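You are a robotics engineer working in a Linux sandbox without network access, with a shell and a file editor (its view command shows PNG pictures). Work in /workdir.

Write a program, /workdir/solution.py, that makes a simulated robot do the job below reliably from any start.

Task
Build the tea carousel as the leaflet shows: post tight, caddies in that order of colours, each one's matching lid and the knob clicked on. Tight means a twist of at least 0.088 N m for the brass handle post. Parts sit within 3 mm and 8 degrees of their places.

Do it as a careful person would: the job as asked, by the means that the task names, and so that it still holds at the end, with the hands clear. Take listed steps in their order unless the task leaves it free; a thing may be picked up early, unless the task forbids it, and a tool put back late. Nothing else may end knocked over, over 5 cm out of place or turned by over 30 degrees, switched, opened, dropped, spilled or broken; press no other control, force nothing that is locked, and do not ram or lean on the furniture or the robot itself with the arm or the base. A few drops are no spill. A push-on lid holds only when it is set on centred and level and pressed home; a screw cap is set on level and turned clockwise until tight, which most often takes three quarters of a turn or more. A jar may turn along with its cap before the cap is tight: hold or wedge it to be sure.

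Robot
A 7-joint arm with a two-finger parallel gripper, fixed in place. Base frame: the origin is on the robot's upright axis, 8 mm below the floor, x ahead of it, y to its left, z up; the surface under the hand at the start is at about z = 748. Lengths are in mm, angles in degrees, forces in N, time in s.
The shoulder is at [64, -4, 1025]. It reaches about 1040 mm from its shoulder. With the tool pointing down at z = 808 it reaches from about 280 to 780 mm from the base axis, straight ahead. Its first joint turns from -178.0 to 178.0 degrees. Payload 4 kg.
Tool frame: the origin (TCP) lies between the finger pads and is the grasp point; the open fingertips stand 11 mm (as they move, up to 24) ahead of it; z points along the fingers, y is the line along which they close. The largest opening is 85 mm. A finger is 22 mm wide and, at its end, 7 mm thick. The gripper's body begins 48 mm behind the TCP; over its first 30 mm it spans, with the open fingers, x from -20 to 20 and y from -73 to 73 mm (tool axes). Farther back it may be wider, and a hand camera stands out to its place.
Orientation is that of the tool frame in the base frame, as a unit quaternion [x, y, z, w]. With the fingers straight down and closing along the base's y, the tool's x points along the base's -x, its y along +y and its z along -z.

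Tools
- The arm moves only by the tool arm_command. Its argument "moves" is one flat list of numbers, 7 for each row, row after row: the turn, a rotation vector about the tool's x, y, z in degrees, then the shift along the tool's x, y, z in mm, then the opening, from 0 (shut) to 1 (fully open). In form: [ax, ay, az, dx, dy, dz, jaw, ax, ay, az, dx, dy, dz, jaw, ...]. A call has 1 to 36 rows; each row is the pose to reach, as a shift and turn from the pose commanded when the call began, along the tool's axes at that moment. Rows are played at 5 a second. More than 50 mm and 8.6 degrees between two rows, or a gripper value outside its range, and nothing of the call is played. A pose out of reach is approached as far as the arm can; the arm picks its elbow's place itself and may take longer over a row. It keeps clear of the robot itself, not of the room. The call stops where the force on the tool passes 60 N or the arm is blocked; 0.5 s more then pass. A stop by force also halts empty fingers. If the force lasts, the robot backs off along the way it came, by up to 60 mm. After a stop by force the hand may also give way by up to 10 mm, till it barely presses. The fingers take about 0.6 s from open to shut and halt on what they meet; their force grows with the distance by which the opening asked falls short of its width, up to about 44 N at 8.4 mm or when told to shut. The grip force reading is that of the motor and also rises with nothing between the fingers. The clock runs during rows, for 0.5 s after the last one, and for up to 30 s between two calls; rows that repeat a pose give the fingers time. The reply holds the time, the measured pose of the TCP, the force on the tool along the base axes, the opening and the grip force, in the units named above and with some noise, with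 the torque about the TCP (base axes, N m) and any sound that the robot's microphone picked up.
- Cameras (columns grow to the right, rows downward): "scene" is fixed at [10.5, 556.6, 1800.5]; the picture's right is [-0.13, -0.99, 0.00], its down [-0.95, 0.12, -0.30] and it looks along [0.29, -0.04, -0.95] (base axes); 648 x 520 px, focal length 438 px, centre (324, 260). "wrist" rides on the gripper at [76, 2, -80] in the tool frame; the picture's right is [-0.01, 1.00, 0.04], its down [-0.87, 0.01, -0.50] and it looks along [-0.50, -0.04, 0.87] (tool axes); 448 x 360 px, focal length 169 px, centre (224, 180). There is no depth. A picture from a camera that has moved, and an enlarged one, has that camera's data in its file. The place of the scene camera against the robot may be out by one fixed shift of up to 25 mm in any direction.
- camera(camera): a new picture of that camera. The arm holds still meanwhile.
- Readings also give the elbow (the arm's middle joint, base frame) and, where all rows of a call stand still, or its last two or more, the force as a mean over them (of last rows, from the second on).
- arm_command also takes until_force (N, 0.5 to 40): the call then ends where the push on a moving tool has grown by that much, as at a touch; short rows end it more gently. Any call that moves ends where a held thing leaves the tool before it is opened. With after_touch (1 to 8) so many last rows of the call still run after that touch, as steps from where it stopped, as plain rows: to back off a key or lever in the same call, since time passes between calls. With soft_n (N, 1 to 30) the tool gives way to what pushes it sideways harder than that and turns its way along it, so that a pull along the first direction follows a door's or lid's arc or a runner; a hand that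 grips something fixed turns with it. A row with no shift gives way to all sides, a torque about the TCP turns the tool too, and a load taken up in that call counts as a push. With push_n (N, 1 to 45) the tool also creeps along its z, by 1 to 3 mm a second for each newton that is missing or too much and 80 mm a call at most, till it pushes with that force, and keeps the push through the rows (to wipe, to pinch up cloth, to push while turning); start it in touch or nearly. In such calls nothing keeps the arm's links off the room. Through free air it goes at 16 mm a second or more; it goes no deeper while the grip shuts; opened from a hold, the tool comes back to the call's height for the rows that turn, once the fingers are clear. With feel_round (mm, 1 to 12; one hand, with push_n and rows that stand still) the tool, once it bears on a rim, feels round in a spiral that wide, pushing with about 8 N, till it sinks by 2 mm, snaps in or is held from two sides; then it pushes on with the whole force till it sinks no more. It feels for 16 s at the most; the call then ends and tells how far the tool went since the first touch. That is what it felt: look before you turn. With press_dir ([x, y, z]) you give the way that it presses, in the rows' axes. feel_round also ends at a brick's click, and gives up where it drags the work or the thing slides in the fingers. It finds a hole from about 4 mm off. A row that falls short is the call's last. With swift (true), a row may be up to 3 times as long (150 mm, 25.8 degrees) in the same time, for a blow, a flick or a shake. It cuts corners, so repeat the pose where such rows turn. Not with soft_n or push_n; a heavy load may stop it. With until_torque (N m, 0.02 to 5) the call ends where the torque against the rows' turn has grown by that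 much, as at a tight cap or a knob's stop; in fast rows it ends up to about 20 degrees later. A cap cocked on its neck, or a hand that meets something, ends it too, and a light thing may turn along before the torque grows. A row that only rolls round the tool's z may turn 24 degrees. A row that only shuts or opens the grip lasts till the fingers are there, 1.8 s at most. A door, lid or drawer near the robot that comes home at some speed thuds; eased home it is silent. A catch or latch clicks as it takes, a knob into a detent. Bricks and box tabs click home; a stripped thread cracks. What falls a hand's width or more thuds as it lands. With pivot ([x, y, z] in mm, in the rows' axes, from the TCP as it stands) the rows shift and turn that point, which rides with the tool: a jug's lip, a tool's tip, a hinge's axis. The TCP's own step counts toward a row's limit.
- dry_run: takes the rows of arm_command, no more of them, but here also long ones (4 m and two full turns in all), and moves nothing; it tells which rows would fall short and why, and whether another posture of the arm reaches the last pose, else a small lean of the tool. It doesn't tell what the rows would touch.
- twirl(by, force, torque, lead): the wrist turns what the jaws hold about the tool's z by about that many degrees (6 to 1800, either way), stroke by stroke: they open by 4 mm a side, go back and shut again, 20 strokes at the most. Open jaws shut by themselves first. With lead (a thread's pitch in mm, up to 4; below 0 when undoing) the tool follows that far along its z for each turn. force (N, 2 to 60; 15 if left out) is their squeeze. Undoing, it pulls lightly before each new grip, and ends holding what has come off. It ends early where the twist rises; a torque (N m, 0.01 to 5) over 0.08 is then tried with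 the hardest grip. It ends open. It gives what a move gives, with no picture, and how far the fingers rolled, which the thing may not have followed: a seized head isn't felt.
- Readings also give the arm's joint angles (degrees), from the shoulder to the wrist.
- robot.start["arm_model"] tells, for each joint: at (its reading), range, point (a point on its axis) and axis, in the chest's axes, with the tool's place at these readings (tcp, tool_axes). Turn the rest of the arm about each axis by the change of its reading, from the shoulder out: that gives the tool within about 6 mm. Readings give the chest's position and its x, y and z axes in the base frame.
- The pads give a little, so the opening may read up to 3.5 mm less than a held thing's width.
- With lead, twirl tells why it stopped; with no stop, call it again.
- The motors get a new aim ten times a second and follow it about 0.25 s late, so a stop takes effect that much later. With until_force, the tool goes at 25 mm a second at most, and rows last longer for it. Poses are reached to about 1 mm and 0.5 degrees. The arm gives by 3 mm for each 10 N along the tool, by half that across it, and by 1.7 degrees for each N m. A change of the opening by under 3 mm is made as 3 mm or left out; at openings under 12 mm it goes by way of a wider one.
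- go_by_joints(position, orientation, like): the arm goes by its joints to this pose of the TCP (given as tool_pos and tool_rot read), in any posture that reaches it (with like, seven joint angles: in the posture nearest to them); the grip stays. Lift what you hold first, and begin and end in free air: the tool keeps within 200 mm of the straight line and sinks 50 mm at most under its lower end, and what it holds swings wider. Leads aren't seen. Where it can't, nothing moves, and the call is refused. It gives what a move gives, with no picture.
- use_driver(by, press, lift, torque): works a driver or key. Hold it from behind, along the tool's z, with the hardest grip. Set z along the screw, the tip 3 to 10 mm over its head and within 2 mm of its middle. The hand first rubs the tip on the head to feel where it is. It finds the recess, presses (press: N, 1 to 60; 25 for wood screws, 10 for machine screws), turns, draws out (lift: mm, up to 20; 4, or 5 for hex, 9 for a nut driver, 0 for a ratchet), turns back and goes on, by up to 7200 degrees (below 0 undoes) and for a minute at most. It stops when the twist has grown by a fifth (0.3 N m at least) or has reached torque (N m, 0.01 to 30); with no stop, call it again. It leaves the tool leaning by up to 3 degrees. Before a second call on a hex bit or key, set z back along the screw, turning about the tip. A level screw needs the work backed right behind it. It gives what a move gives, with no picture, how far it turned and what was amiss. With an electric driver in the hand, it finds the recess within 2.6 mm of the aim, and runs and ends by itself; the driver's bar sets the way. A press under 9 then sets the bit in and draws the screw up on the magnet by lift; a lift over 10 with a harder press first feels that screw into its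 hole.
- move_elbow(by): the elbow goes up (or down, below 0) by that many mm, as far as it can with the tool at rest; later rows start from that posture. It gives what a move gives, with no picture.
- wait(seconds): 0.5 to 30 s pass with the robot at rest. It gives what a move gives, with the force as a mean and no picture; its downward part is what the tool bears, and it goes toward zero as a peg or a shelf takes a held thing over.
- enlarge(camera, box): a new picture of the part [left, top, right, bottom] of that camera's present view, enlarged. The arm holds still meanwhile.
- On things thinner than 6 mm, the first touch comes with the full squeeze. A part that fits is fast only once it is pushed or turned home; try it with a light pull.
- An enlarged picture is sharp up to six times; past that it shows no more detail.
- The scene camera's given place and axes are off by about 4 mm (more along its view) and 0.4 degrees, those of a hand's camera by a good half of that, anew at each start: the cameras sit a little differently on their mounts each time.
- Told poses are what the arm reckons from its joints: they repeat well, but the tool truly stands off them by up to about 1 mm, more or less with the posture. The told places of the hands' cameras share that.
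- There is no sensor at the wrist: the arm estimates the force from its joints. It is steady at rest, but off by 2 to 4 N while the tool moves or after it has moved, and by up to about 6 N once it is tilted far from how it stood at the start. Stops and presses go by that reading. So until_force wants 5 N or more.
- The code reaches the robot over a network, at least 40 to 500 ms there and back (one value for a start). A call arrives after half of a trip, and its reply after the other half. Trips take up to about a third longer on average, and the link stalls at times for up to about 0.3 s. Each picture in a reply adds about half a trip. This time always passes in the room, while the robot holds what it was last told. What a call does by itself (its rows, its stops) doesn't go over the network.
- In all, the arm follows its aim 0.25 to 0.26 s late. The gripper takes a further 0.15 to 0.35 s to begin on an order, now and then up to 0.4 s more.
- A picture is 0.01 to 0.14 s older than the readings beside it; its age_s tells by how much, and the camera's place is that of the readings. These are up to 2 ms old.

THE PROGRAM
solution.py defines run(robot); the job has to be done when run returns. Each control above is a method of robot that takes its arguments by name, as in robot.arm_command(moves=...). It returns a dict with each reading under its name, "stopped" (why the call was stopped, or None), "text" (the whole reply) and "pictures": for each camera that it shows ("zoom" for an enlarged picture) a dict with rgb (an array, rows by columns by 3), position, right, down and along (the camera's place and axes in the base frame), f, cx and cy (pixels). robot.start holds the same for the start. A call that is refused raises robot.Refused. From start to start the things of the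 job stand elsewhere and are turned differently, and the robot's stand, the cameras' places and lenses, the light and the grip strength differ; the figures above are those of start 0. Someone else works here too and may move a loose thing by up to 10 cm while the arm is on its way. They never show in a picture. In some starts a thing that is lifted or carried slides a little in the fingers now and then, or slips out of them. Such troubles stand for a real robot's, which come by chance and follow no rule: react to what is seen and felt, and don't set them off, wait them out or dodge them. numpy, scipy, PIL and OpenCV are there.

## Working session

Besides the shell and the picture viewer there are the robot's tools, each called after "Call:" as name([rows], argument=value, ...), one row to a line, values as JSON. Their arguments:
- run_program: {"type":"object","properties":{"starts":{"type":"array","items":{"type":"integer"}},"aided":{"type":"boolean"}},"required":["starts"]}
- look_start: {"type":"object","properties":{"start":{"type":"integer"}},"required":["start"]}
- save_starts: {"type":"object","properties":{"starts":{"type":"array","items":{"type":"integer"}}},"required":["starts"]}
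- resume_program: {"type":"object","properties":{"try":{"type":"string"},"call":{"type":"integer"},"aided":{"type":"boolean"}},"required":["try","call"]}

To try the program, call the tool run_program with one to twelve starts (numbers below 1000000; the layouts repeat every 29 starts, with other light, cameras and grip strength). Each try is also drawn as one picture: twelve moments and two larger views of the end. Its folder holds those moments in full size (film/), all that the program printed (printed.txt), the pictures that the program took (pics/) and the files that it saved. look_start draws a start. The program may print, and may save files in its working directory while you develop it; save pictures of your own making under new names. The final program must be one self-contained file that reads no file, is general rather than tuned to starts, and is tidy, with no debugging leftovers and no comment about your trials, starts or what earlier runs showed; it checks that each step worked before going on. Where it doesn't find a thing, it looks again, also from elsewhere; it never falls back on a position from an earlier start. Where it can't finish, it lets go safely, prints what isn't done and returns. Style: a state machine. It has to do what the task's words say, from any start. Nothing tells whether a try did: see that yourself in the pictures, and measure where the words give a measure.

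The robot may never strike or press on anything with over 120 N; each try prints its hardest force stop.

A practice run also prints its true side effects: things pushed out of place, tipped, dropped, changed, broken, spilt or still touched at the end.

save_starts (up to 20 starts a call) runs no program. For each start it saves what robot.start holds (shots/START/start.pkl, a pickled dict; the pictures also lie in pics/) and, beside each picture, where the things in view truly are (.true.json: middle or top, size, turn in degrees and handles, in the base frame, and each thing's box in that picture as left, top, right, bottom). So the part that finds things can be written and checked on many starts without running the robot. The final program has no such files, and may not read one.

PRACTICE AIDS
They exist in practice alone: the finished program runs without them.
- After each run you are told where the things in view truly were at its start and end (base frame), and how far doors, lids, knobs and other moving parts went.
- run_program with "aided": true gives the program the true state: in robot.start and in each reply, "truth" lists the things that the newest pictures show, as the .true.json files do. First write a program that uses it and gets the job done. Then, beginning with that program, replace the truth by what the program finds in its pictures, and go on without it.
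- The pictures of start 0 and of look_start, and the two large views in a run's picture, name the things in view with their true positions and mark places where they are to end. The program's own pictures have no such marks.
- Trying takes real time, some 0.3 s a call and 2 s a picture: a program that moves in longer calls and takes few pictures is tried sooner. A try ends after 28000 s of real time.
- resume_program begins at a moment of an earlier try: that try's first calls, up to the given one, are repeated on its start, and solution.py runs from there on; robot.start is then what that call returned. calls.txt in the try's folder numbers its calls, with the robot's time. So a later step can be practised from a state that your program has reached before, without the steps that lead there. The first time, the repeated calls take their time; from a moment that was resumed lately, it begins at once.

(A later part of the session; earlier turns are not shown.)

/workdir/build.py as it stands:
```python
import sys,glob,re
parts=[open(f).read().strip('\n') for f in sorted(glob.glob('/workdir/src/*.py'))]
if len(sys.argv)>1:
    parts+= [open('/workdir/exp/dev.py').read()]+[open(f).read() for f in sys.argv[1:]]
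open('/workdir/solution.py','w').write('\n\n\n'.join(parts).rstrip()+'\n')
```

```bash
cd /workdir && ls && wc -l src/*.py solution.py && cat exp/rings.py && cat tmp/mkres.py
```

```text
build.py
exp
pics
runs
shots
solution.py
src
start0
tmp
   135 src/a_base.py
   134 src/b_arm.py
   250 src/c_shapes.py
   174 src/d_view.py
   145 src/d_zfind.py
    59 src/e_eye.py
   117 src/f_leaflet.py
   211 src/g_bench.py
   226 src/h_plan.py
   196 src/i_hand.py
   308 src/j_look.py
   420 src/k_job.py
  2484 solution.py
  4859 total

def PREPARE(J): J.lookout.follow(J.carousel); J.check_rings(); return State.CHOOSE
# usage: mkres.py run_start call [extra exp files]  -> dev solution that restores the job's state
import sys,pickle,re,subprocess,numpy as np
d='/workdir/runs/'+sys.argv[1]; n=int(sys.argv[2]); r=[x for x in pickle.load(open(d+'/dump.pkl','rb')) if x['n']<=n][-1]
name=[l for l in open(d+'/log.txt') if l.startswith('# STATE') and int(l.split(' n ')[1].split()[0])<=n][-1]; name=' '.join(name.split(' n ')[0].split()[3:])
cols=re.search('above: (.*)',open(d+'/printed.txt').read()).group(1).split(', ')
S=dict(error=r['error'].tolist(),white=r['white'].tolist(),level=r['level'],name=name,cols=cols,bench=[(k,p.tolist(),R.tolist(),float(s),c) for k,p,R,s,c,q in r['bench']+[r['res'] or r['guess']]])
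open('/workdir/exp/state.py','w').write('\nSAVED='+repr(S)+'''
def restore(J):
    S=SAVED; B=J.bench; L=J.lookout; J.eye.error=np.array(S['error']); J.eye.white=np.array(S['white']); B.level=S['level']
    for k,p,R,s,c in S['bench']: q=Part(k,Pose(np.array(p),np.array(R)),s,c); B.add(q); B.note_board(q)
    C=J.carousel=Carousel(B,S['cols']); J.name=S['name']; J.done=B.kit[:B.kit.index(J.name)] if J.name in B.kit else list(B.kit); B.mounted+=J.done[1:]
    f=B.parts['foot']; L.middle,L.size,J.site=f.pose.p,f.size,f.pose.p
    B.note_board(f.at(f.pose.shifted(compass(J.arm.bearing(f.pose.p)+80)*190)))
    L.overview(); a=C.anchor
    seen=max((try_fit(a.at(a.pose.shifted([x,y,0])),L.scene,(),(8,8,20),.3) for x,y in product((-15,0,15),repeat=2)),key=evidence); seen=try_fit(seen,L.scene,(),(3,3,12),.3)
    L.scene_error=a.pose.p-seen.pose.p; L.scene.pose=L.scene.pose.shifted(L.scene_error); print(L.read_leaflet(),L.scene_error)
    L.find_missing(False); return PREPARE(J)
Job.measure=restore
_li=Lookout.__init__
def _init(s,hand,eye): hand.arm.robot.start['pictures']=hand.arm.robot.camera(camera='scene')['pictures']; _li(s,hand,eye)
Lookout.__init__=_init
def PREPARE(J): return State.CHOOSE
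def DEV_STOP(J,st): return SAVED['name'] in J.done or sum(v for k,v in J.tries.items() if isinstance(k,str))>=5
''')
subprocess.run(['python3','build.py','exp/full.py','exp/state.py',*sys.argv[3:]]); print(name)
```

Call:
resume_program(try="021_start32", call=599, aided=true)

```text
start 32: the program ran to its end; ended at 1983 s after 202 calls; force stops 0; side effects: none; picture: runs/034_start32/film.png
truly, at the start (base frame, mm): marble carousel foot middle [265.0, 613.0, 781.0], turned -44.0 degrees; steel bearing middle [-38.0, 764.0, 744.0], turned -101.0 degrees; wooden turntable middle [153.0, 792.0, 761.0], turned -61.0 degrees; red tea caddy middle [556.0, 461.0, 769.0], turned -148.0 degrees; yellow tea caddy middle [354.0, 413.0, 769.0], turned -157.0 degrees; green tea caddy middle [452.0, 654.0, 758.0], turned -69.0 degrees; blue tea caddy middle [504.0, 507.0, 769.0], turned 161.0 degrees; white tea caddy middle [394.0, 207.0, 760.0], turned 119.0 degrees; black tea caddy middle [439.0, 461.0, 769.0], turned -50.0 degrees; brass handle post middle [94.0, 600.0, 751.0], turned 158.0 degrees; wooden knob middle [388.0, 544.0, 755.0], turned 84.0 degrees; red caddy lid middle [292.0, 475.0, 747.0], turned -143.0 degrees; yellow caddy lid middle [147.0, 517.0, 747.0], turned -31.0 degrees; green caddy lid middle [537.0, 315.0, 739.0], turned 69.0 degrees; blue caddy lid middle [364.0, 258.0, 747.0], turned -165.0 degrees; white caddy lid middle [439.0, 261.0, 739.0], turned -39.0 degrees
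truly, at the end (base frame, mm): wooden turntable middle [269.0, 615.0, 788.0], turned -21.0 degrees; red tea caddy middle [278.0, 556.0, 803.0], turned 151.0 degrees; yellow tea caddy middle [324.0, 593.0, 803.0], turned 14.0 degrees; green tea caddy middle [315.0, 652.0, 803.0], turned 1.0 degrees; blue tea caddy middle [260.0, 673.0, 803.0], turned 137.0 degrees; white tea caddy middle [214.0, 636.0, 803.0], turned 122.0 degrees; black tea caddy middle [222.0, 578.0, 803.0], turned -97.0 degrees; brass handle post middle [269.0, 616.0, 848.0], turned -143.0 degrees; wooden knob middle [269.0, 616.0, 892.0], turned 124.0 degrees; red caddy lid middle [278.0, 556.0, 830.0], turned 76.0 degrees; yellow caddy lid middle [324.0, 593.0, 830.0], turned -82.0 degrees; green caddy lid middle [315.0, 652.0, 830.0], turned 63.0 degrees; blue caddy lid middle [364.0, 258.0, 747.0], turned -165.0 degrees; white caddy lid middle [214.0, 636.0, 830.0], turned 136.0 degrees; black caddy lid middle [222.0, 578.0, 830.0], turned -127.0 degrees; tea carousel board middle [261.0, 601.0, 736.0], turned -50.0 degrees
['green', 'yellow', 'red', 'black', 'white', 'blue'] [10.00433663 21.97421909 -4.35308341]
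Setback in MEASURE (black tin): the black tin has left its ring
Setback in PICK (white lid): the fingers met something beside the white lid
Setback in PICK (white lid): the fingers met something beside the white lid
Not done: blue lid
```

```bash
cd /workdir && cat src/k_job.py
```

```text
# ---------------------------------------------------------------- the state machine

class State(Enum):
    MEASURE = auto()    # find the foot, the kit's size and the cameras' errors
    READ = auto()       # read the order of colours off the leaflet
    SURVEY = auto()     # find the parts
    SEARCH = auto()     # find the parts that have moved or are still missing
    CHOOSE = auto()     # decide what is to be done next
    TURN = auto()       # turn the turntable till the next ring is handy
    PICK = auto()       # get hold of the part in work
    PULL = auto()       # slide a foot that stands too far off toward the robot
    LIFT = auto()       # lift the part and see how it sits in the fingers
    FREE = auto()       # make room round a part that cannot be gripped
    PUT_ASIDE = auto()  # put the held part on the board, to make room or to grip it anew
    MOUNT = auto()      # set the held part in its place
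    CHECK = auto()      # see that the part sits in its place
    SCREW = auto()      # turn the post till it is tight
    PRESS = auto()      # press a lid or the knob till it clicks
    RECOVER = auto()    # after a setback: free the hand and look again
    REVIEW = auto()     # look the finished carousel over
    RETIRE = auto()     # let go and take the hand away
    REPORT = auto()
    END = auto()


MOST_TRIES = 10
MOUNTING_LEAN = 32.0
DETOUR = 2.0  # what it costs to put a part down and grip it anew
EASY_REACH = 680.0  # from the shoulder's axis, for an upright tool over the post


def is_near(part, other):
    return length(part.middle - other.middle) < 3 and angle_between(part.axis, other.axis) < 5


class Job:
    """Each state has a method of its name, which gives the next state or raises a Setback."""

    def __init__(self, robot):
        self.robot = robot
        self.arm = Arm(robot)
        self.eye = HandCamera(self.arm)
        self.bench = Bench()
        self.planner = Planner(self.arm, self.eye, self.bench)
        self.hand = Hand(self.arm, self.planner, self.bench)
        self.lookout = Lookout(self.hand, self.eye)
        self.carousel = None
        self.site = None      # where the foot is to stand
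        self.name = "foot"    # the part in work
        self.goals = []       # where it may be put aside; none if it is to be mounted
        self.done = ["foot"]
        self.tries = Counter()
        self.failed_grips = defaultdict(list)
        self.searches = Counter()  # how often each part that is missing has been searched for

    def run(self):
        state = State.MEASURE
        while state is not State.END:
            try:
                state = getattr(self, state.name.lower())()
            except Exception as setback:  # whatever went wrong, the hand has to let go safely
                print(f"Setback in {state.name} ({self.name}): {setback}")
                self.tries[self.name] += 1
                if state is State.RETIRE:
                    state = State.REPORT
                else:
                    state = State.RECOVER if self.tries[self.name] < MOST_TRIES else State.RETIRE

    def count(self, what, most):
        self.tries[self.name, what] += 1
        if self.tries[self.name, what] > most:
            raise Setback(f"no headway with {what}")

    def measure(self):
        self.lookout.measure_kit(thorough=self.tries["foot"] > 1)
        return State.READ

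    def read(self):
        self.name = "leaflet"
        self.carousel = Carousel(self.bench, self.lookout.read_leaflet())
        print("Colours, clockwise from above:", ", ".join(self.carousel.colours))
        return State.SURVEY

    def survey(self):
        self.lookout.find_missing(thorough=False)
        return State.SEARCH

    def search(self):
        self.lookout.find_moved()
        self.lookout.find_missing(thorough=bool(self.searches))
        return State.CHOOSE

    def choose(self):
        carousel = self.carousel
        self.name, self.goals = next((name for name in self.bench.kit if name not in self.done), None), []
        if self.name is None:
            return State.REVIEW
        missing = [name for name in self.bench.kit if name not in self.bench.parts]
        self.searches = Counter({name: self.searches[name] for name in missing})
        if any(self.searches[name] < (2 if name in ("foot", self.name) else 1) for name in missing):
            self.searches.update(missing)
            return State.SEARCH
        if "foot" in missing or self.name in missing:
            return State.RETIRE
        if self.name in carousel.mounted:
            return State.CHECK
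        self.site = carousel.anchor.pose.p
        if "turntable" not in carousel.mounted:
            self.make_room()
        elif kind_of(self.name) in RIDERS:
            if not carousel.riders():
                carousel.spin(60 * round(wrap(self.ring_heading() - 110) / -60))
            if self.turn_needed():
                return State.TURN
        return State.PICK

    def make_room(self):
        """Turns first to parts that the turntable would cover or that may roll off, then to a foot too far away."""
        foot = self.bench.parts["foot"]
        away = flat(foot.pose.p - self.arm.shoulder)
        if length(away) > EASY_REACH + 8 and self.name == "bearing":
            self.site = foot.pose.p - unit(away) * (length(away) - EASY_REACH + 5)
            self.name, self.goals = "foot", [foot.at(Pose(self.site, foot.pose.R))]
        rim = SHAPES["turntable"].radius * foot.size
        for part in self.bench.others("turntable", "bearing", *self.carousel.mounted):
            covered = np.linalg.norm((part.hull() - self.site)[:, :2], axis=1).min() < rim + 6
            by_edge = part.lowest < self.bench.level - 0.7 * BOARD_THICKNESS and (part.middle - self.site) @ away < 0
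            if covered or (by_edge and 60 < part.tilt < 120):
                self.name, self.goals = part.name, self.waiting_places(part)

    def waiting_places(self, part, axes=()):
        """The part on free spots of the board, as it rests or with these axes, in which x is the way from the robot."""
        places, axes = [], axes or ([UP] if part.tilt < 40 else lying_axes(part))
        for spot, axis in product(self.bench.free_spots(part, self.arm.shoulder, self.site), axes):
            axis = turn(UP * self.arm.bearing(spot)) @ axis
            places.append(part.at(Pose(spot, np.column_stack([*across(axis), axis]))).resting(axis, spot))
        return places

    def ring_heading(self):
        """Which way the ring in work lies from the post; 0 is straight away from the robot."""
        centre = self.carousel.anchor.pose.p
        return wrap(azimuth(self.carousel.seat(self.name).pose.p - centre) - self.arm.bearing(centre))

    def turn_needed(self):
        """The least turn of the turntable that brings the ring in work within easy reach."""
        centre, seat = self.carousel.anchor.pose.p, self.carousel.seat(self.name)
        out = unit(flat(seat.pose.p - centre))
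        tools = [Pose(flat(seat.pose.p) + UP * (centre[2] + 75), attitude(azimuth(out), np.cross(UP, out) * lean))
                 for lean in (0, 10)]

        def trouble(angle):
            poses = [tool.turned(UP * angle, centre) for tool in tools]
            return max(self.planner.effort(pose) + self.bench.crowding(pose, 55, self.bench.parts) for pose in poses)

        troubles = {angle: trouble(angle) for angle in range(-190, 191, 10)}
        if troubles[0] < min(troubles.values()) + 0.5:
            return 0
        return min(range(-180, 181, 10), key=lambda a: max(troubles[a - 10], troubles[a + 10]) + abs(a) / 150)

    def turn(self):
        self.count("turning", 6)
        needed = self.turn_needed()
        for angle in (np.clip(needed, -most, most) for most in (90, 60, 30)):
            arc = self.planner.stroke(self.carousel.anchor, angle)
            if arc:
                self.hand.sweep(arc)
                self.carousel.spin(angle)
                self.lookout.follow(self.carousel)
                self.check_rings()
                return State.CHOOSE
        raise Setback("the turntable cannot be turned")

    def plan_grip(self, part):
        """A grip that gets the part to its goal or, where that is much easier, into a better posture on a free spot."""
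        failed = self.failed_grips[part.name]
        if self.goals:
            return self.planner.transfer(part, self.goals, failed=failed)[1]
        aim = [self.carousel.seat(part.name)], MOUNTING_LEAN
        best, grip = self.planner.transfer(part, *aim, failed)
        detours = [] if part.kind == "turntable" else [[UP]] if part.tilt < 40 else [[UP], lying_axes(part)]
        for count, axes in enumerate(detours, 1):
            goals = self.waiting_places(part, axes)
            if goals and best > DETOUR * count + 2:
                cost, other = self.planner.transfer(part, goals, failed=failed)
                if other:
                    goal = self.planner.landing(part, other, goals)[1][0]
                    self.bench.add(goal)
                    cost = max(cost, min(self.planner.transfer(goal, *aim)[0], 15)) + DETOUR * count
                    self.bench.add(part)
                if cost < best:
                    best, grip, self.goals = cost, other, goals
            aim = goals, MOST_LEAN
        return grip

    def pick(self):
        self.count("picking", 3 * MOST_TRIES)
        part, failed = self.bench.parts[self.name], self.failed_grips[self.name]
        grip = self.plan_grip(part)
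        if grip is None or len(failed) >= 3 * (1 + self.tries[self.name, "making room"]):
            return State.FREE
        rise = max(part.hull()[:, 2].max() + 20, self.bench.level + 70) - grip.tips()[:, 2].min()
        self.hand.travel(self.arm.within_reach(grip.tool.shifted(grip.way_out * rise)), grip.opening)
        shift, lean = (1.2, 0.4) if part.tilt < 4 else ((1.2, 1.2, 0.2), 2)
        seen = self.lookout.glance(part, shift, lean, 1)
        self.bench.add(seen)
        if not is_near(seen, part):
            return State.CHOOSE
        grip.tool = grip.tool.turned(swing(part.axis, seen.axis), part.middle).shifted(seen.middle - part.middle)
        failed.append(grip)
        self.hand.take(seen, grip)
        failed.clear()
        return State.PULL if part.kind == "foot" else State.LIFT

    def pull(self):
        self.arm.move(self.arm.pose.shifted(flat(self.site - self.hand.held.pose.p)).raised(1), shift=4)
        self.hand.let_go()
        self.look_again()
        return State.CHOOSE

    def lift(self):
        self.hand.lift()
        taken = self.hand.held
        self.lookout.find_held()
        if taken.middle[2] - self.hand.held.middle[2] > 6:
            raise Setback(f"the {self.name} slid in the fingers")
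        return State.PUT_ASIDE if self.goals else State.MOUNT

    def free(self):
        """Turns to the part's nearest loose neighbour or, with none to be moved, drags the part into more room."""
        self.count("making room", MOST_TRIES)
        part = self.bench.parts[self.name]
        gaps = {other: other.distance(part.hull()).min() for other in self.bench.loose() if other is not part}
        for other in sorted(gaps, key=gaps.get):
            if gaps[other] < 50 and self.planner.transfer(other, self.waiting_places(other))[1]:
                self.name, self.goals = other.name, self.waiting_places(other)
                return State.PICK
        stroke = self.planner.drag(part, self.site)
        if stroke is None:
            raise Setback(f"there is no way to get at the {part.name}")
        self.hand.sweep(stroke)
        self.bench.add(part.at(part.pose.shifted((stroke[-1].p - stroke[0].p) / 2)))
        self.look_again()
        return State.CHOOSE

    def put_aside(self):
        self.put_down(self.goals)
        self.look_again()
        return State.CHOOSE

    def put_down(self, goals):
        """Sets the held part on the bench, at the best of these goals."""
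        hand = self.hand
        _, way = self.planner.landing(hand.held, hand.grip, goals)
        if way is None:
            raise Setback(f"there is no place for the {hand.load.name} as it sits in the fingers")
        goal, tool = way
        hand.travel(tool.raised(35))
        if hand.feel_down(tool.raised(-BOARD_THICKNESS - 4)) > BOARD_THICKNESS + 10:
            self.lookout.find_held()
            if hand.held.lowest > self.bench.level + 6:
                self.bench.blocked.append(goal.middle)
                raise Setback(f"something is in the way of the {goal.name}")
        hand.let_go()

    def look_again(self):
        """Renews what is known of the loose part in work."""
        if self.name in self.bench.parts and self.name not in self.carousel.mounted[1:]:
            self.lookout.register(self.bench.parts.pop(self.name))

    def mount(self):
        hand, joint, seat = self.hand, JOINTS[kind_of(self.name)], self.carousel.seat(self.name)
        self.count("mounting", 2 * MOST_TRIES)
        _, way = self.planner.landing(hand.held, hand.grip, [seat], MOUNTING_LEAN + 8)
        if way is None:
            raise Setback(f"the {self.name} has shifted in the fingers")
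        hand.travel(way[1].raised(joint.entry * seat.size + 18))
        carried = hand.held
        view = self.lookout.find_held(also=[seat])
        if not is_near(hand.held, carried):
            return State.MOUNT
        if self.name != "turntable":
            base = self.lookout.refit(self.carousel.base(self.name), view, (1.2, 1.2, 0.6), 0.3, 1.5)
            seat = self.carousel.seat(self.name, base)
        self.arm.clicked = False
        hand.slide_on(seat, joint)
        hand.let_go()
        self.carousel.mounted.append(self.name)
        return State.CHECK

    def is_seated(self, name):
        """Whether a picture from where the hand is shows the part in its place."""
        seat = self.carousel.seat(name)
        try:
            part = self.lookout.glance(seat, 1.2, 1.5, 1)
        except Setback:
            return False
        proud = JOINTS[seat.kind].proud
        off = part.pose.p - seat.pose.p - UP * proud
        return length(flat(off)) < 3 and abs(off[2]) < 3 + proud and part.tilt < 5

    def verify(self, name):
        """Whether the part sits in its place, as seen from here or else from one of two other sides."""
        sights = []
        while not self.is_seated(name):
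            if len(sights) == 2:
                return False
            self.hand.travel(self.planner.viewpoint(self.carousel.seat(name), sights) or self.arm.pose, FULL_OPENING)
            sights.append(self.eye.place(self.arm.pose).R[:, 2])
        return True

    def redo(self, name, why):
        """Counts a mounted part as loose again."""
        self.name = name
        self.carousel.mounted.remove(name)
        self.done = [other for other in self.done if other in self.carousel.mounted]
        raise Setback(f"the {name} {why}")

    def check_rings(self):
        """Sees that the caddies that have been set still stand in their rings."""
        for colour, uppermost in {rider.colour: rider for rider in self.carousel.riders()}.items():
            if uppermost.name in self.done and not self.verify(uppermost.name):
                name = self.carousel.unite(colour) if uppermost.kind == "lid" else uppermost.name
                self.redo(name, "has left its ring")

    def check(self):
        self.lookout.follow(self.carousel)
        if not self.verify(self.name):
            self.redo(self.name, "does not sit in its place")
        if self.name == "post":
            return State.SCREW
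        return State.PRESS if JOINTS[kind_of(self.name)].proud else self.tick_off()

    def tick_off(self):
        self.done.append(self.name)
        return State.CHOOSE

    def screw(self):
        """Turns the post till the foot and the turntable go along with it, and then tightens it."""
        for _ in range(9):
            self.hand.screw_stroke(self.bench.parts["post"])
            if self.turntable_went_along():
                break
        twist = self.hand.tighten(self.bench.parts["post"])
        self.hand.draw_off(self.bench.parts["post"].top[2])
        if twist < 1.5 * TIGHT:
            raise Setback(f"the post took a twist of only {twist:.2f} N m")
        print(f"The post took a twist of {twist:.2f} N m.")
        self.lookout.follow(self.carousel)
        return self.tick_off()

    def turntable_went_along(self):
        before = self.carousel.anchor
        view, around = self.eye.picture(before.hull(), 5), self.bench.around(before)
        after = max((try_fit(before.at(before.pose.turned(UP * angle, before.pose.p)), view, around, 1.0, 0.2, 5)
                     for angle in (0, -15, -30, -45)), key=evidence)
        turned = wrap(azimuth(after.pose.R[:, 0]) - azimuth(before.pose.R[:, 0]))
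        self.carousel.spin(turned)
        return abs(wrap(6 * turned)) / 6 > 5

    def press(self):
        for _ in range(2):
            if not self.arm.clicked:
                self.hand.press_home(self.bench.parts[self.name])
                self.lookout.follow(self.carousel)
        if not self.arm.clicked:
            self.redo(self.name, "did not click on")
        return self.tick_off()

    def free_hand(self):
        """Puts down what the hand holds, as it lies in the fingers, and brings the hand up."""
        hand = self.hand
        self.arm.stay(4)
        if hand.has_hold and length(flat(hand.held.middle - hand.origin.middle)) < 12:
            hand.feel_down(self.arm.pose.raised(hand.origin.lowest - hand.held.lowest - 4))
            hand.let_go()
        elif hand.has_hold:
            self.arm.move(self.arm.within_reach(self.arm.pose.raised(20)), shift=10)
            self.put_down(self.waiting_places(hand.held, [UP, *lying_axes(hand.held), -UP]))
        else:
            if hand.load:
                self.bench.add(hand.held.resting(hand.held.axis, flat(hand.held.middle) + UP * self.bench.level))
            hand.load = None
            hand.draw_off(max(self.arm.pose.p[2], self.bench.level + 70))

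    def recover(self):
        self.free_hand()
        if self.carousel is None:
            return State.READ if self.bench.parts else State.MEASURE
        self.look_again()
        if "foot" in self.bench.parts:
            self.lookout.follow(self.carousel)
            self.check_rings()
        return State.SEARCH

    def review(self):
        self.name = "carousel"
        self.lookout.follow(self.carousel)
        self.check_rings()
        return State.RETIRE

    def retire(self):
        arm, hand = self.arm, self.hand
        try:
            self.free_hand()
        except (Setback, self.robot.Refused):
            arm.move(arm.pose.at_height(self.bench.level), shift=4, until_force=TOUCH)
            hand.draw_off(arm.pose.p[2] + 40)
        arm.move(arm.within_reach(arm.pose.at_height(max(arm.pose.p[2], self.bench.level + 300))))
        return State.REPORT

    def report(self):
        steps = self.bench.kit if self.carousel else ["the whole carousel"]
        undone = [name for name in steps if name not in self.done]
        print("Not done: " + ", ".join(undone) if undone else "The carousel is built.")
        return State.END


def run(robot):
    Job(robot).run()
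```

```bash
cd /workdir; tmp/say 034_start32 | cut -c1-170 | head -120; grep -o "'name': '[a-z ]*'" exp/state.py
```

```text
MEASURE foot n 2 t 1571.9 real 0
follow 17 turntable [268.8,614.3,766.0] t0.0 q0.43 e365 d [0.3,-0.3,0.3] spin 56.2 |[0.8,-0.7,-0.9] t0
refit 18 green lid [316.4,649.9,821.7] t0.6 q0.55 e113 d [0.6,-0.8,0.2] |[0.4,-1.1,-0.8] t0
refit 19 yellow lid [324.2,591.0,822.3] t0.4 q0.60 e60 d [0.4,-0.8,0.7] |[0.1,-1.0,-0.3] t0
refit 20 red lid [277.2,554.6,822.1] t0.2 q0.56 e117 d [0.4,-0.9,0.5] |[0.2,-0.4,-0.5] t0
refit 21 FAILED black lid
refit 23 FAILED black lid
refit 25 FAILED black lid
SETBACK MEASURE black tin the black tin has left its ring
RECOVER black tin n 25 t 1610.7 real 34
id 30 g0.00 t0 -> black tin [219.0,579.6,779.9] t17.5 q0.44 e124 d 8.2 |[0.4,0.3,1.8] t17
id 32 g0.44 t17 -> black tin [219.0,578.2,782.0] t17.1 q0.52 e176 d 2.7 |[0.2,-1.2,4.0] t17
follow 34 turntable [268.7,614.2,766.1] t0.0 q0.45 e393 d [-0.1,-0.1,0.0] spin -0.1 |[0.7,-0.8,-0.9] t0
refit 35 green lid [316.2,649.7,821.7] t0.6 q0.55 e113 d [0.6,-0.8,0.0] |[0.2,-1.2,-0.9] t0
refit 36 yellow lid [323.9,590.9,822.2] t0.3 q0.60 e61 d [0.3,-0.8,0.6] |[-0.1,-1.1,-0.4] t0
refit 37 red lid [277.0,554.5,821.9] t0.0 q0.60 e123 d [0.4,-0.9,0.3] |[-0.0,-0.5,-0.7] t0
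refit 38 white caddy [214.5,636.3,775.0] t0.1 q0.43 e116 d [0.8,-0.4,1.2] |[0.5,-0.6,0.7] t0
refit 39 blue caddy [261.1,672.6,774.7] t0.2 q0.63 e257 d [0.4,-0.4,0.9] |[0.1,-1.4,0.4] t0
SEARCH black tin n 39 t 1635.2 real 58
CHOOSE black tin n 51 t 1652.9 real 69
TURN black tin n 51 t 1652.9 real 69
follow 58 turntable [269.3,614.9,766.4] t0.0 q0.45 e381 d [0.7,0.7,0.3] spin 3.4 |[0.3,-0.1,-0.6] t0
refit 59 green lid [328.0,626.2,822.1] t0.2 q0.60 e82 d [0.4,-0.1,0.2] |[0.0,-0.8,-0.5] t0
refit 60 yellow lid [308.8,570.2,822.5] t0.3 q0.59 e92 d [0.5,0.1,0.6] |[-0.2,-0.8,-0.1] t0
refit 61 red lid [250.3,558.3,822.4] t0.4 q0.59 e121 d [0.2,-0.4,0.5] |[0.3,-0.7,-0.2] t0
refit 62 white caddy [230.4,659.0,775.3] t0.4 q0.47 e152 d [0.1,-0.7,1.3] |[-0.3,-1.1,1.0] t0
refit 63 blue caddy [288.7,670.9,774.8] t0.2 q0.61 e243 d [0.1,-0.2,0.8] |[0.7,-0.2,0.5] t0
CHOOSE black tin n 63 t 1677.4 real 116
PICK black tin n 63 t 1677.4 real 116
plan 11.3 (((30.0),0),12,49)
plan 8.6 (((22.5),0),5,49)
plan 5.4 (((0.0),0),0,55)
refit 65 black tin [208.9,604.4,781.6] t17.4 q0.47 e146 d [0.4,-0.5,-0.2] |[1.1,-1.1,3.6] t17
LIFT black tin n 68 t 1704.3 real 143
refit 70 black tin [209.6,604.4,805.3] t17.3 q0.47 e108 d [0.1,-0.0,-0.0] |[1.6,-1.4,2.3] t17
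PUT_ASIDE black tin n 70 t 1706.3 real 151
id 77 g0.47 t0 -> black tin [302.3,392.6,738.9] t0.3 q0.51 e171 d 1.7 |[1.3,-0.5,1.3] t0
CHOOSE black tin n 77 t 1727.6 real 177
PICK black tin n 77 t 1727.6 real 177
plan 5.4 (((0.0),0),0,55)
plan 1.2 (((0.0),0),0,55)
plan 5.4 (((0.0),0),0,55)
refit 79 black tin [299.9,392.1,739.3] t0.1 q0.49 e147 d [-2.5,-0.5,0.4] |[-1.1,-0.9,1.7] t0
LIFT black tin n 82 t 1748.9 real 201
refit 84 black tin [299.1,392.8,764.4] t0.2 q0.51 e146 d [-0.7,0.8,0.6] |[-1.8,-0.1,2.8] t0
MOUNT black tin n 84 t 1750.9 real 205
refit 86 black tin [210.0,603.1,806.1] t0.2 q0.45 e110 d [-0.0,-0.0,0.0] |[0.1,-0.9,2.5] t0
refit 86 turntable [269.8,615.1,766.2] t0.0 q0.49 e293 d [0.5,0.2,-0.1] |[0.8,0.1,-0.7] t0
CHECK black tin n 93 t 1775.1 real 239
follow 95 turntable [269.6,614.6,766.2] t0.0 q0.48 e487 d [0.2,-0.3,-0.2] spin -0.4 |[0.6,-0.4,-0.8] t0
refit 96 black tin [210.5,603.7,775.0] t0.4 q0.47 e126 d [-0.7,0.0,1.2] |[-0.3,-1.3,3.4] t0
CHOOSE black tin n 96 t 1778.7 real 245
TURN white lid n 96 t 1778.7 real 245
follow 103 turntable [269.5,614.8,766.5] t0.0 q0.44 e383 d [-0.1,0.2,0.3] spin -0.5 |[0.5,-0.2,-0.5] t0
refit 104 green lid [315.7,652.0,822.3] t0.8 q0.50 e50 d [0.8,-1.0,0.3] |[0.6,0.1,-0.3] t0
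refit 105 yellow lid [325.3,593.5,822.4] t0.4 q0.62 e128 d [0.0,-1.1,0.4] |[0.3,-0.5,-0.2] t0
refit 106 red lid [279.0,555.6,822.5] t0.4 q0.61 e134 d [-0.8,-0.8,0.4] |[0.1,-0.4,-0.1] t0
refit 107 white caddy [214.2,634.8,775.0] t0.2 q0.52 e180 d [0.6,-0.2,0.8] |[0.3,-0.2,0.7] t0
refit 108 blue caddy [259.8,672.9,774.6] t0.3 q0.59 e220 d [0.8,-0.4,0.4] |[0.8,-0.3,0.3] t0
refit 109 black tin [222.7,576.7,774.8] t0.3 q0.51 e147 d [-1.3,0.1,0.6] |[-0.1,-0.3,3.1] t0
CHOOSE white lid n 109 t 1802.7 real 293
PICK white lid n 109 t 1802.7 real 293
plan 4.0 (((0.0),1),0,57)
plan 1.7 (((0.0),1),0,57)
plan 3.9 (((0.0),1),0,57)
refit 112 white lid [438.2,261.3,731.7] t0.3 q0.72 e171 d [-0.4,0.5,0.5] |[-0.8,0.3,0.2] t0
SETBACK PICK white lid the fingers met something beside the white lid
RECOVER white lid n 115 t 1826.1 real 315
id 120 g0.72 t0 -> white lid [438.3,261.6,731.9] t0.2 q0.70 e166 d 0.3 |[-0.7,0.6,0.4] t0
follow 123 turntable [267.8,615.6,766.2] t0.0 q0.46 e419 d [-1.7,0.8,-0.2] spin -0.1 |[-1.2,0.6,-0.7] t0
refit 124 green lid [313.6,652.9,822.4] t0.9 q0.48 e85 d [0.3,-0.9,0.6] |[-1.3,0.9,-0.2] t0
refit 125 yellow lid [323.9,594.0,823.7] t0.3 q0.50 e91 d [0.4,-1.2,1.9] |[-1.1,0.1,1.1] t0
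refit 126 red lid [278.1,556.2,823.3] t0.3 q0.52 e100 d [0.1,-1.0,1.5] |[-0.9,0.2,0.7] t0
refit 127 white caddy [212.1,636.0,773.8] t0.4 q0.47 e78 d [0.0,-0.0,-0.1] |[-1.7,1.0,-0.4] t0
refit 128 blue caddy [258.1,673.7,774.6] t0.4 q0.56 e179 d [0.5,-0.4,0.7] |[-0.8,0.6,0.3] t0
refit 129 black tin [221.7,577.4,774.0] t0.4 q0.49 e142 d [-0.6,-0.1,0.1] |[-1.5,0.5,2.4] t0
SEARCH white lid n 129 t 1841.0 real 337
CHOOSE white lid n 141 t 1861.4 real 349
PICK white lid n 141 t 1861.4 real 349
plan 5.7 (((0.0),1),0,57)
plan 3.4 (((0.0),1),0,57)
plan 3.9 (((0.0),1),0,57)
refit 143 white lid [437.9,260.8,731.6] t0.2 q0.71 e169 d [-0.4,-0.8,-0.4] |[-1.0,-0.2,-0.0] t0
SETBACK PICK white lid the fingers met something beside the white lid
RECOVER white lid n 146 t 1877.2 real 369
id 151 g0.71 t0 -> white lid [438.0,260.8,731.8] t0.4 q0.71 e170 d 0.3 |[-1.0,-0.1,0.2] t0
follow 153 turntable [269.4,614.2,766.0] t0.0 q0.45 e419 d [1.6,-1.4,-0.2] spin -0.0 |[0.4,-0.8,-0.9] t0
refit 154 green lid [315.5,651.5,821.7] t0.5 q0.56 e115 d [0.6,-0.8,0.1] |[0.5,-0.5,-0.9] t0
refit 155 yellow lid [325.4,593.0,822.2] t0.4 q0.58 e55 d [0.2,-0.8,0.6] |[0.3,-1.1,-0.4] t0
refit 156 red lid [279.4,554.8,821.7] t0.1 q0.59 e126 d [-0.2,-0.9,0.2] |[0.3,-1.2,-0.8] t0
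refit 157 white caddy [214.5,634.3,774.9] t0.3 q0.44 e122 d [0.9,-0.2,1.2] |[0.4,-0.6,0.7] t0
refit 158 blue caddy [259.6,672.3,774.8] t0.2 q0.62 e252 d [0.4,-0.4,1.1] |[0.6,-0.8,0.5] t0
refit 159 black tin [223.1,576.4,774.2] t0.2 q0.56 e181 d [-0.7,0.3,0.5] |[0.1,-0.7,2.6] t0
SEARCH white lid n 159 t 1891.9 real 391
CHOOSE white lid n 171 t 1910.6 real 403
PICK white lid n 171 t 1910.6 real 403
plan 5.9 (((0.0),1),0,57)
plan 3.5 (((0.0),1),0,57)
plan 3.9 (((0.0),1),0,57)
refit 173 white lid [438.7,261.5,731.6] t0.2 q0.69 e159 d [0.7,0.7,-0.2] |[-0.3,0.5,0.0] t0
LIFT white lid n 176 t 1928.9 real 415
refit 178 white lid [439.3,262.1,756.6] t0.2 q0.65 e119 d [0.9,0.5,0.1] |[-0.8,1.1,0.1] t0
MOUNT white lid n 178 t 1930.9 real 418
refit 181 white lid [212.8,635.0,849.2] t0.7 q0.59 e103 d [-0.3,0.2,0.5] |[-1.1,-1.0,0.7] t0
refit 181 white caddy [213.5,634.4,774.4] t0.3 q0.40 e71 d [-0.1,-0.1,0.7] |[-0.4,-0.6,0.2] t0
CHECK white lid n 188 t 1953.9 real 448
follow 190 turntable [269.4,614.5,766.1] t0.0 q0.46 e430 d [-0.0,0.3,0.1] spin -0.3 |[0.4,-0.5,-0.8] t0
refit 191 white lid [214.1,635.6,824.9] t0.3 q0.49 e87 d [0.4,0.4,3.2] |[0.2,-0.4,1.3] t0
PRESS white lid n 191 t 1957.6 real 454
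follow 198 turntable [269.2,614.6,766.1] t0.0 q0.46 e436 d [-0.1,0.1,-0.0] spin -0.5 |[0.2,-0.4,-0.8] t0
CHOOSE white lid n 198 t 1974.0 real 474
RETIRE white lid n 198 t 1974.0 real 474
REPORT white lid n 202 t 1982.6 real 477
END real 477
'name': 'white lid'
```

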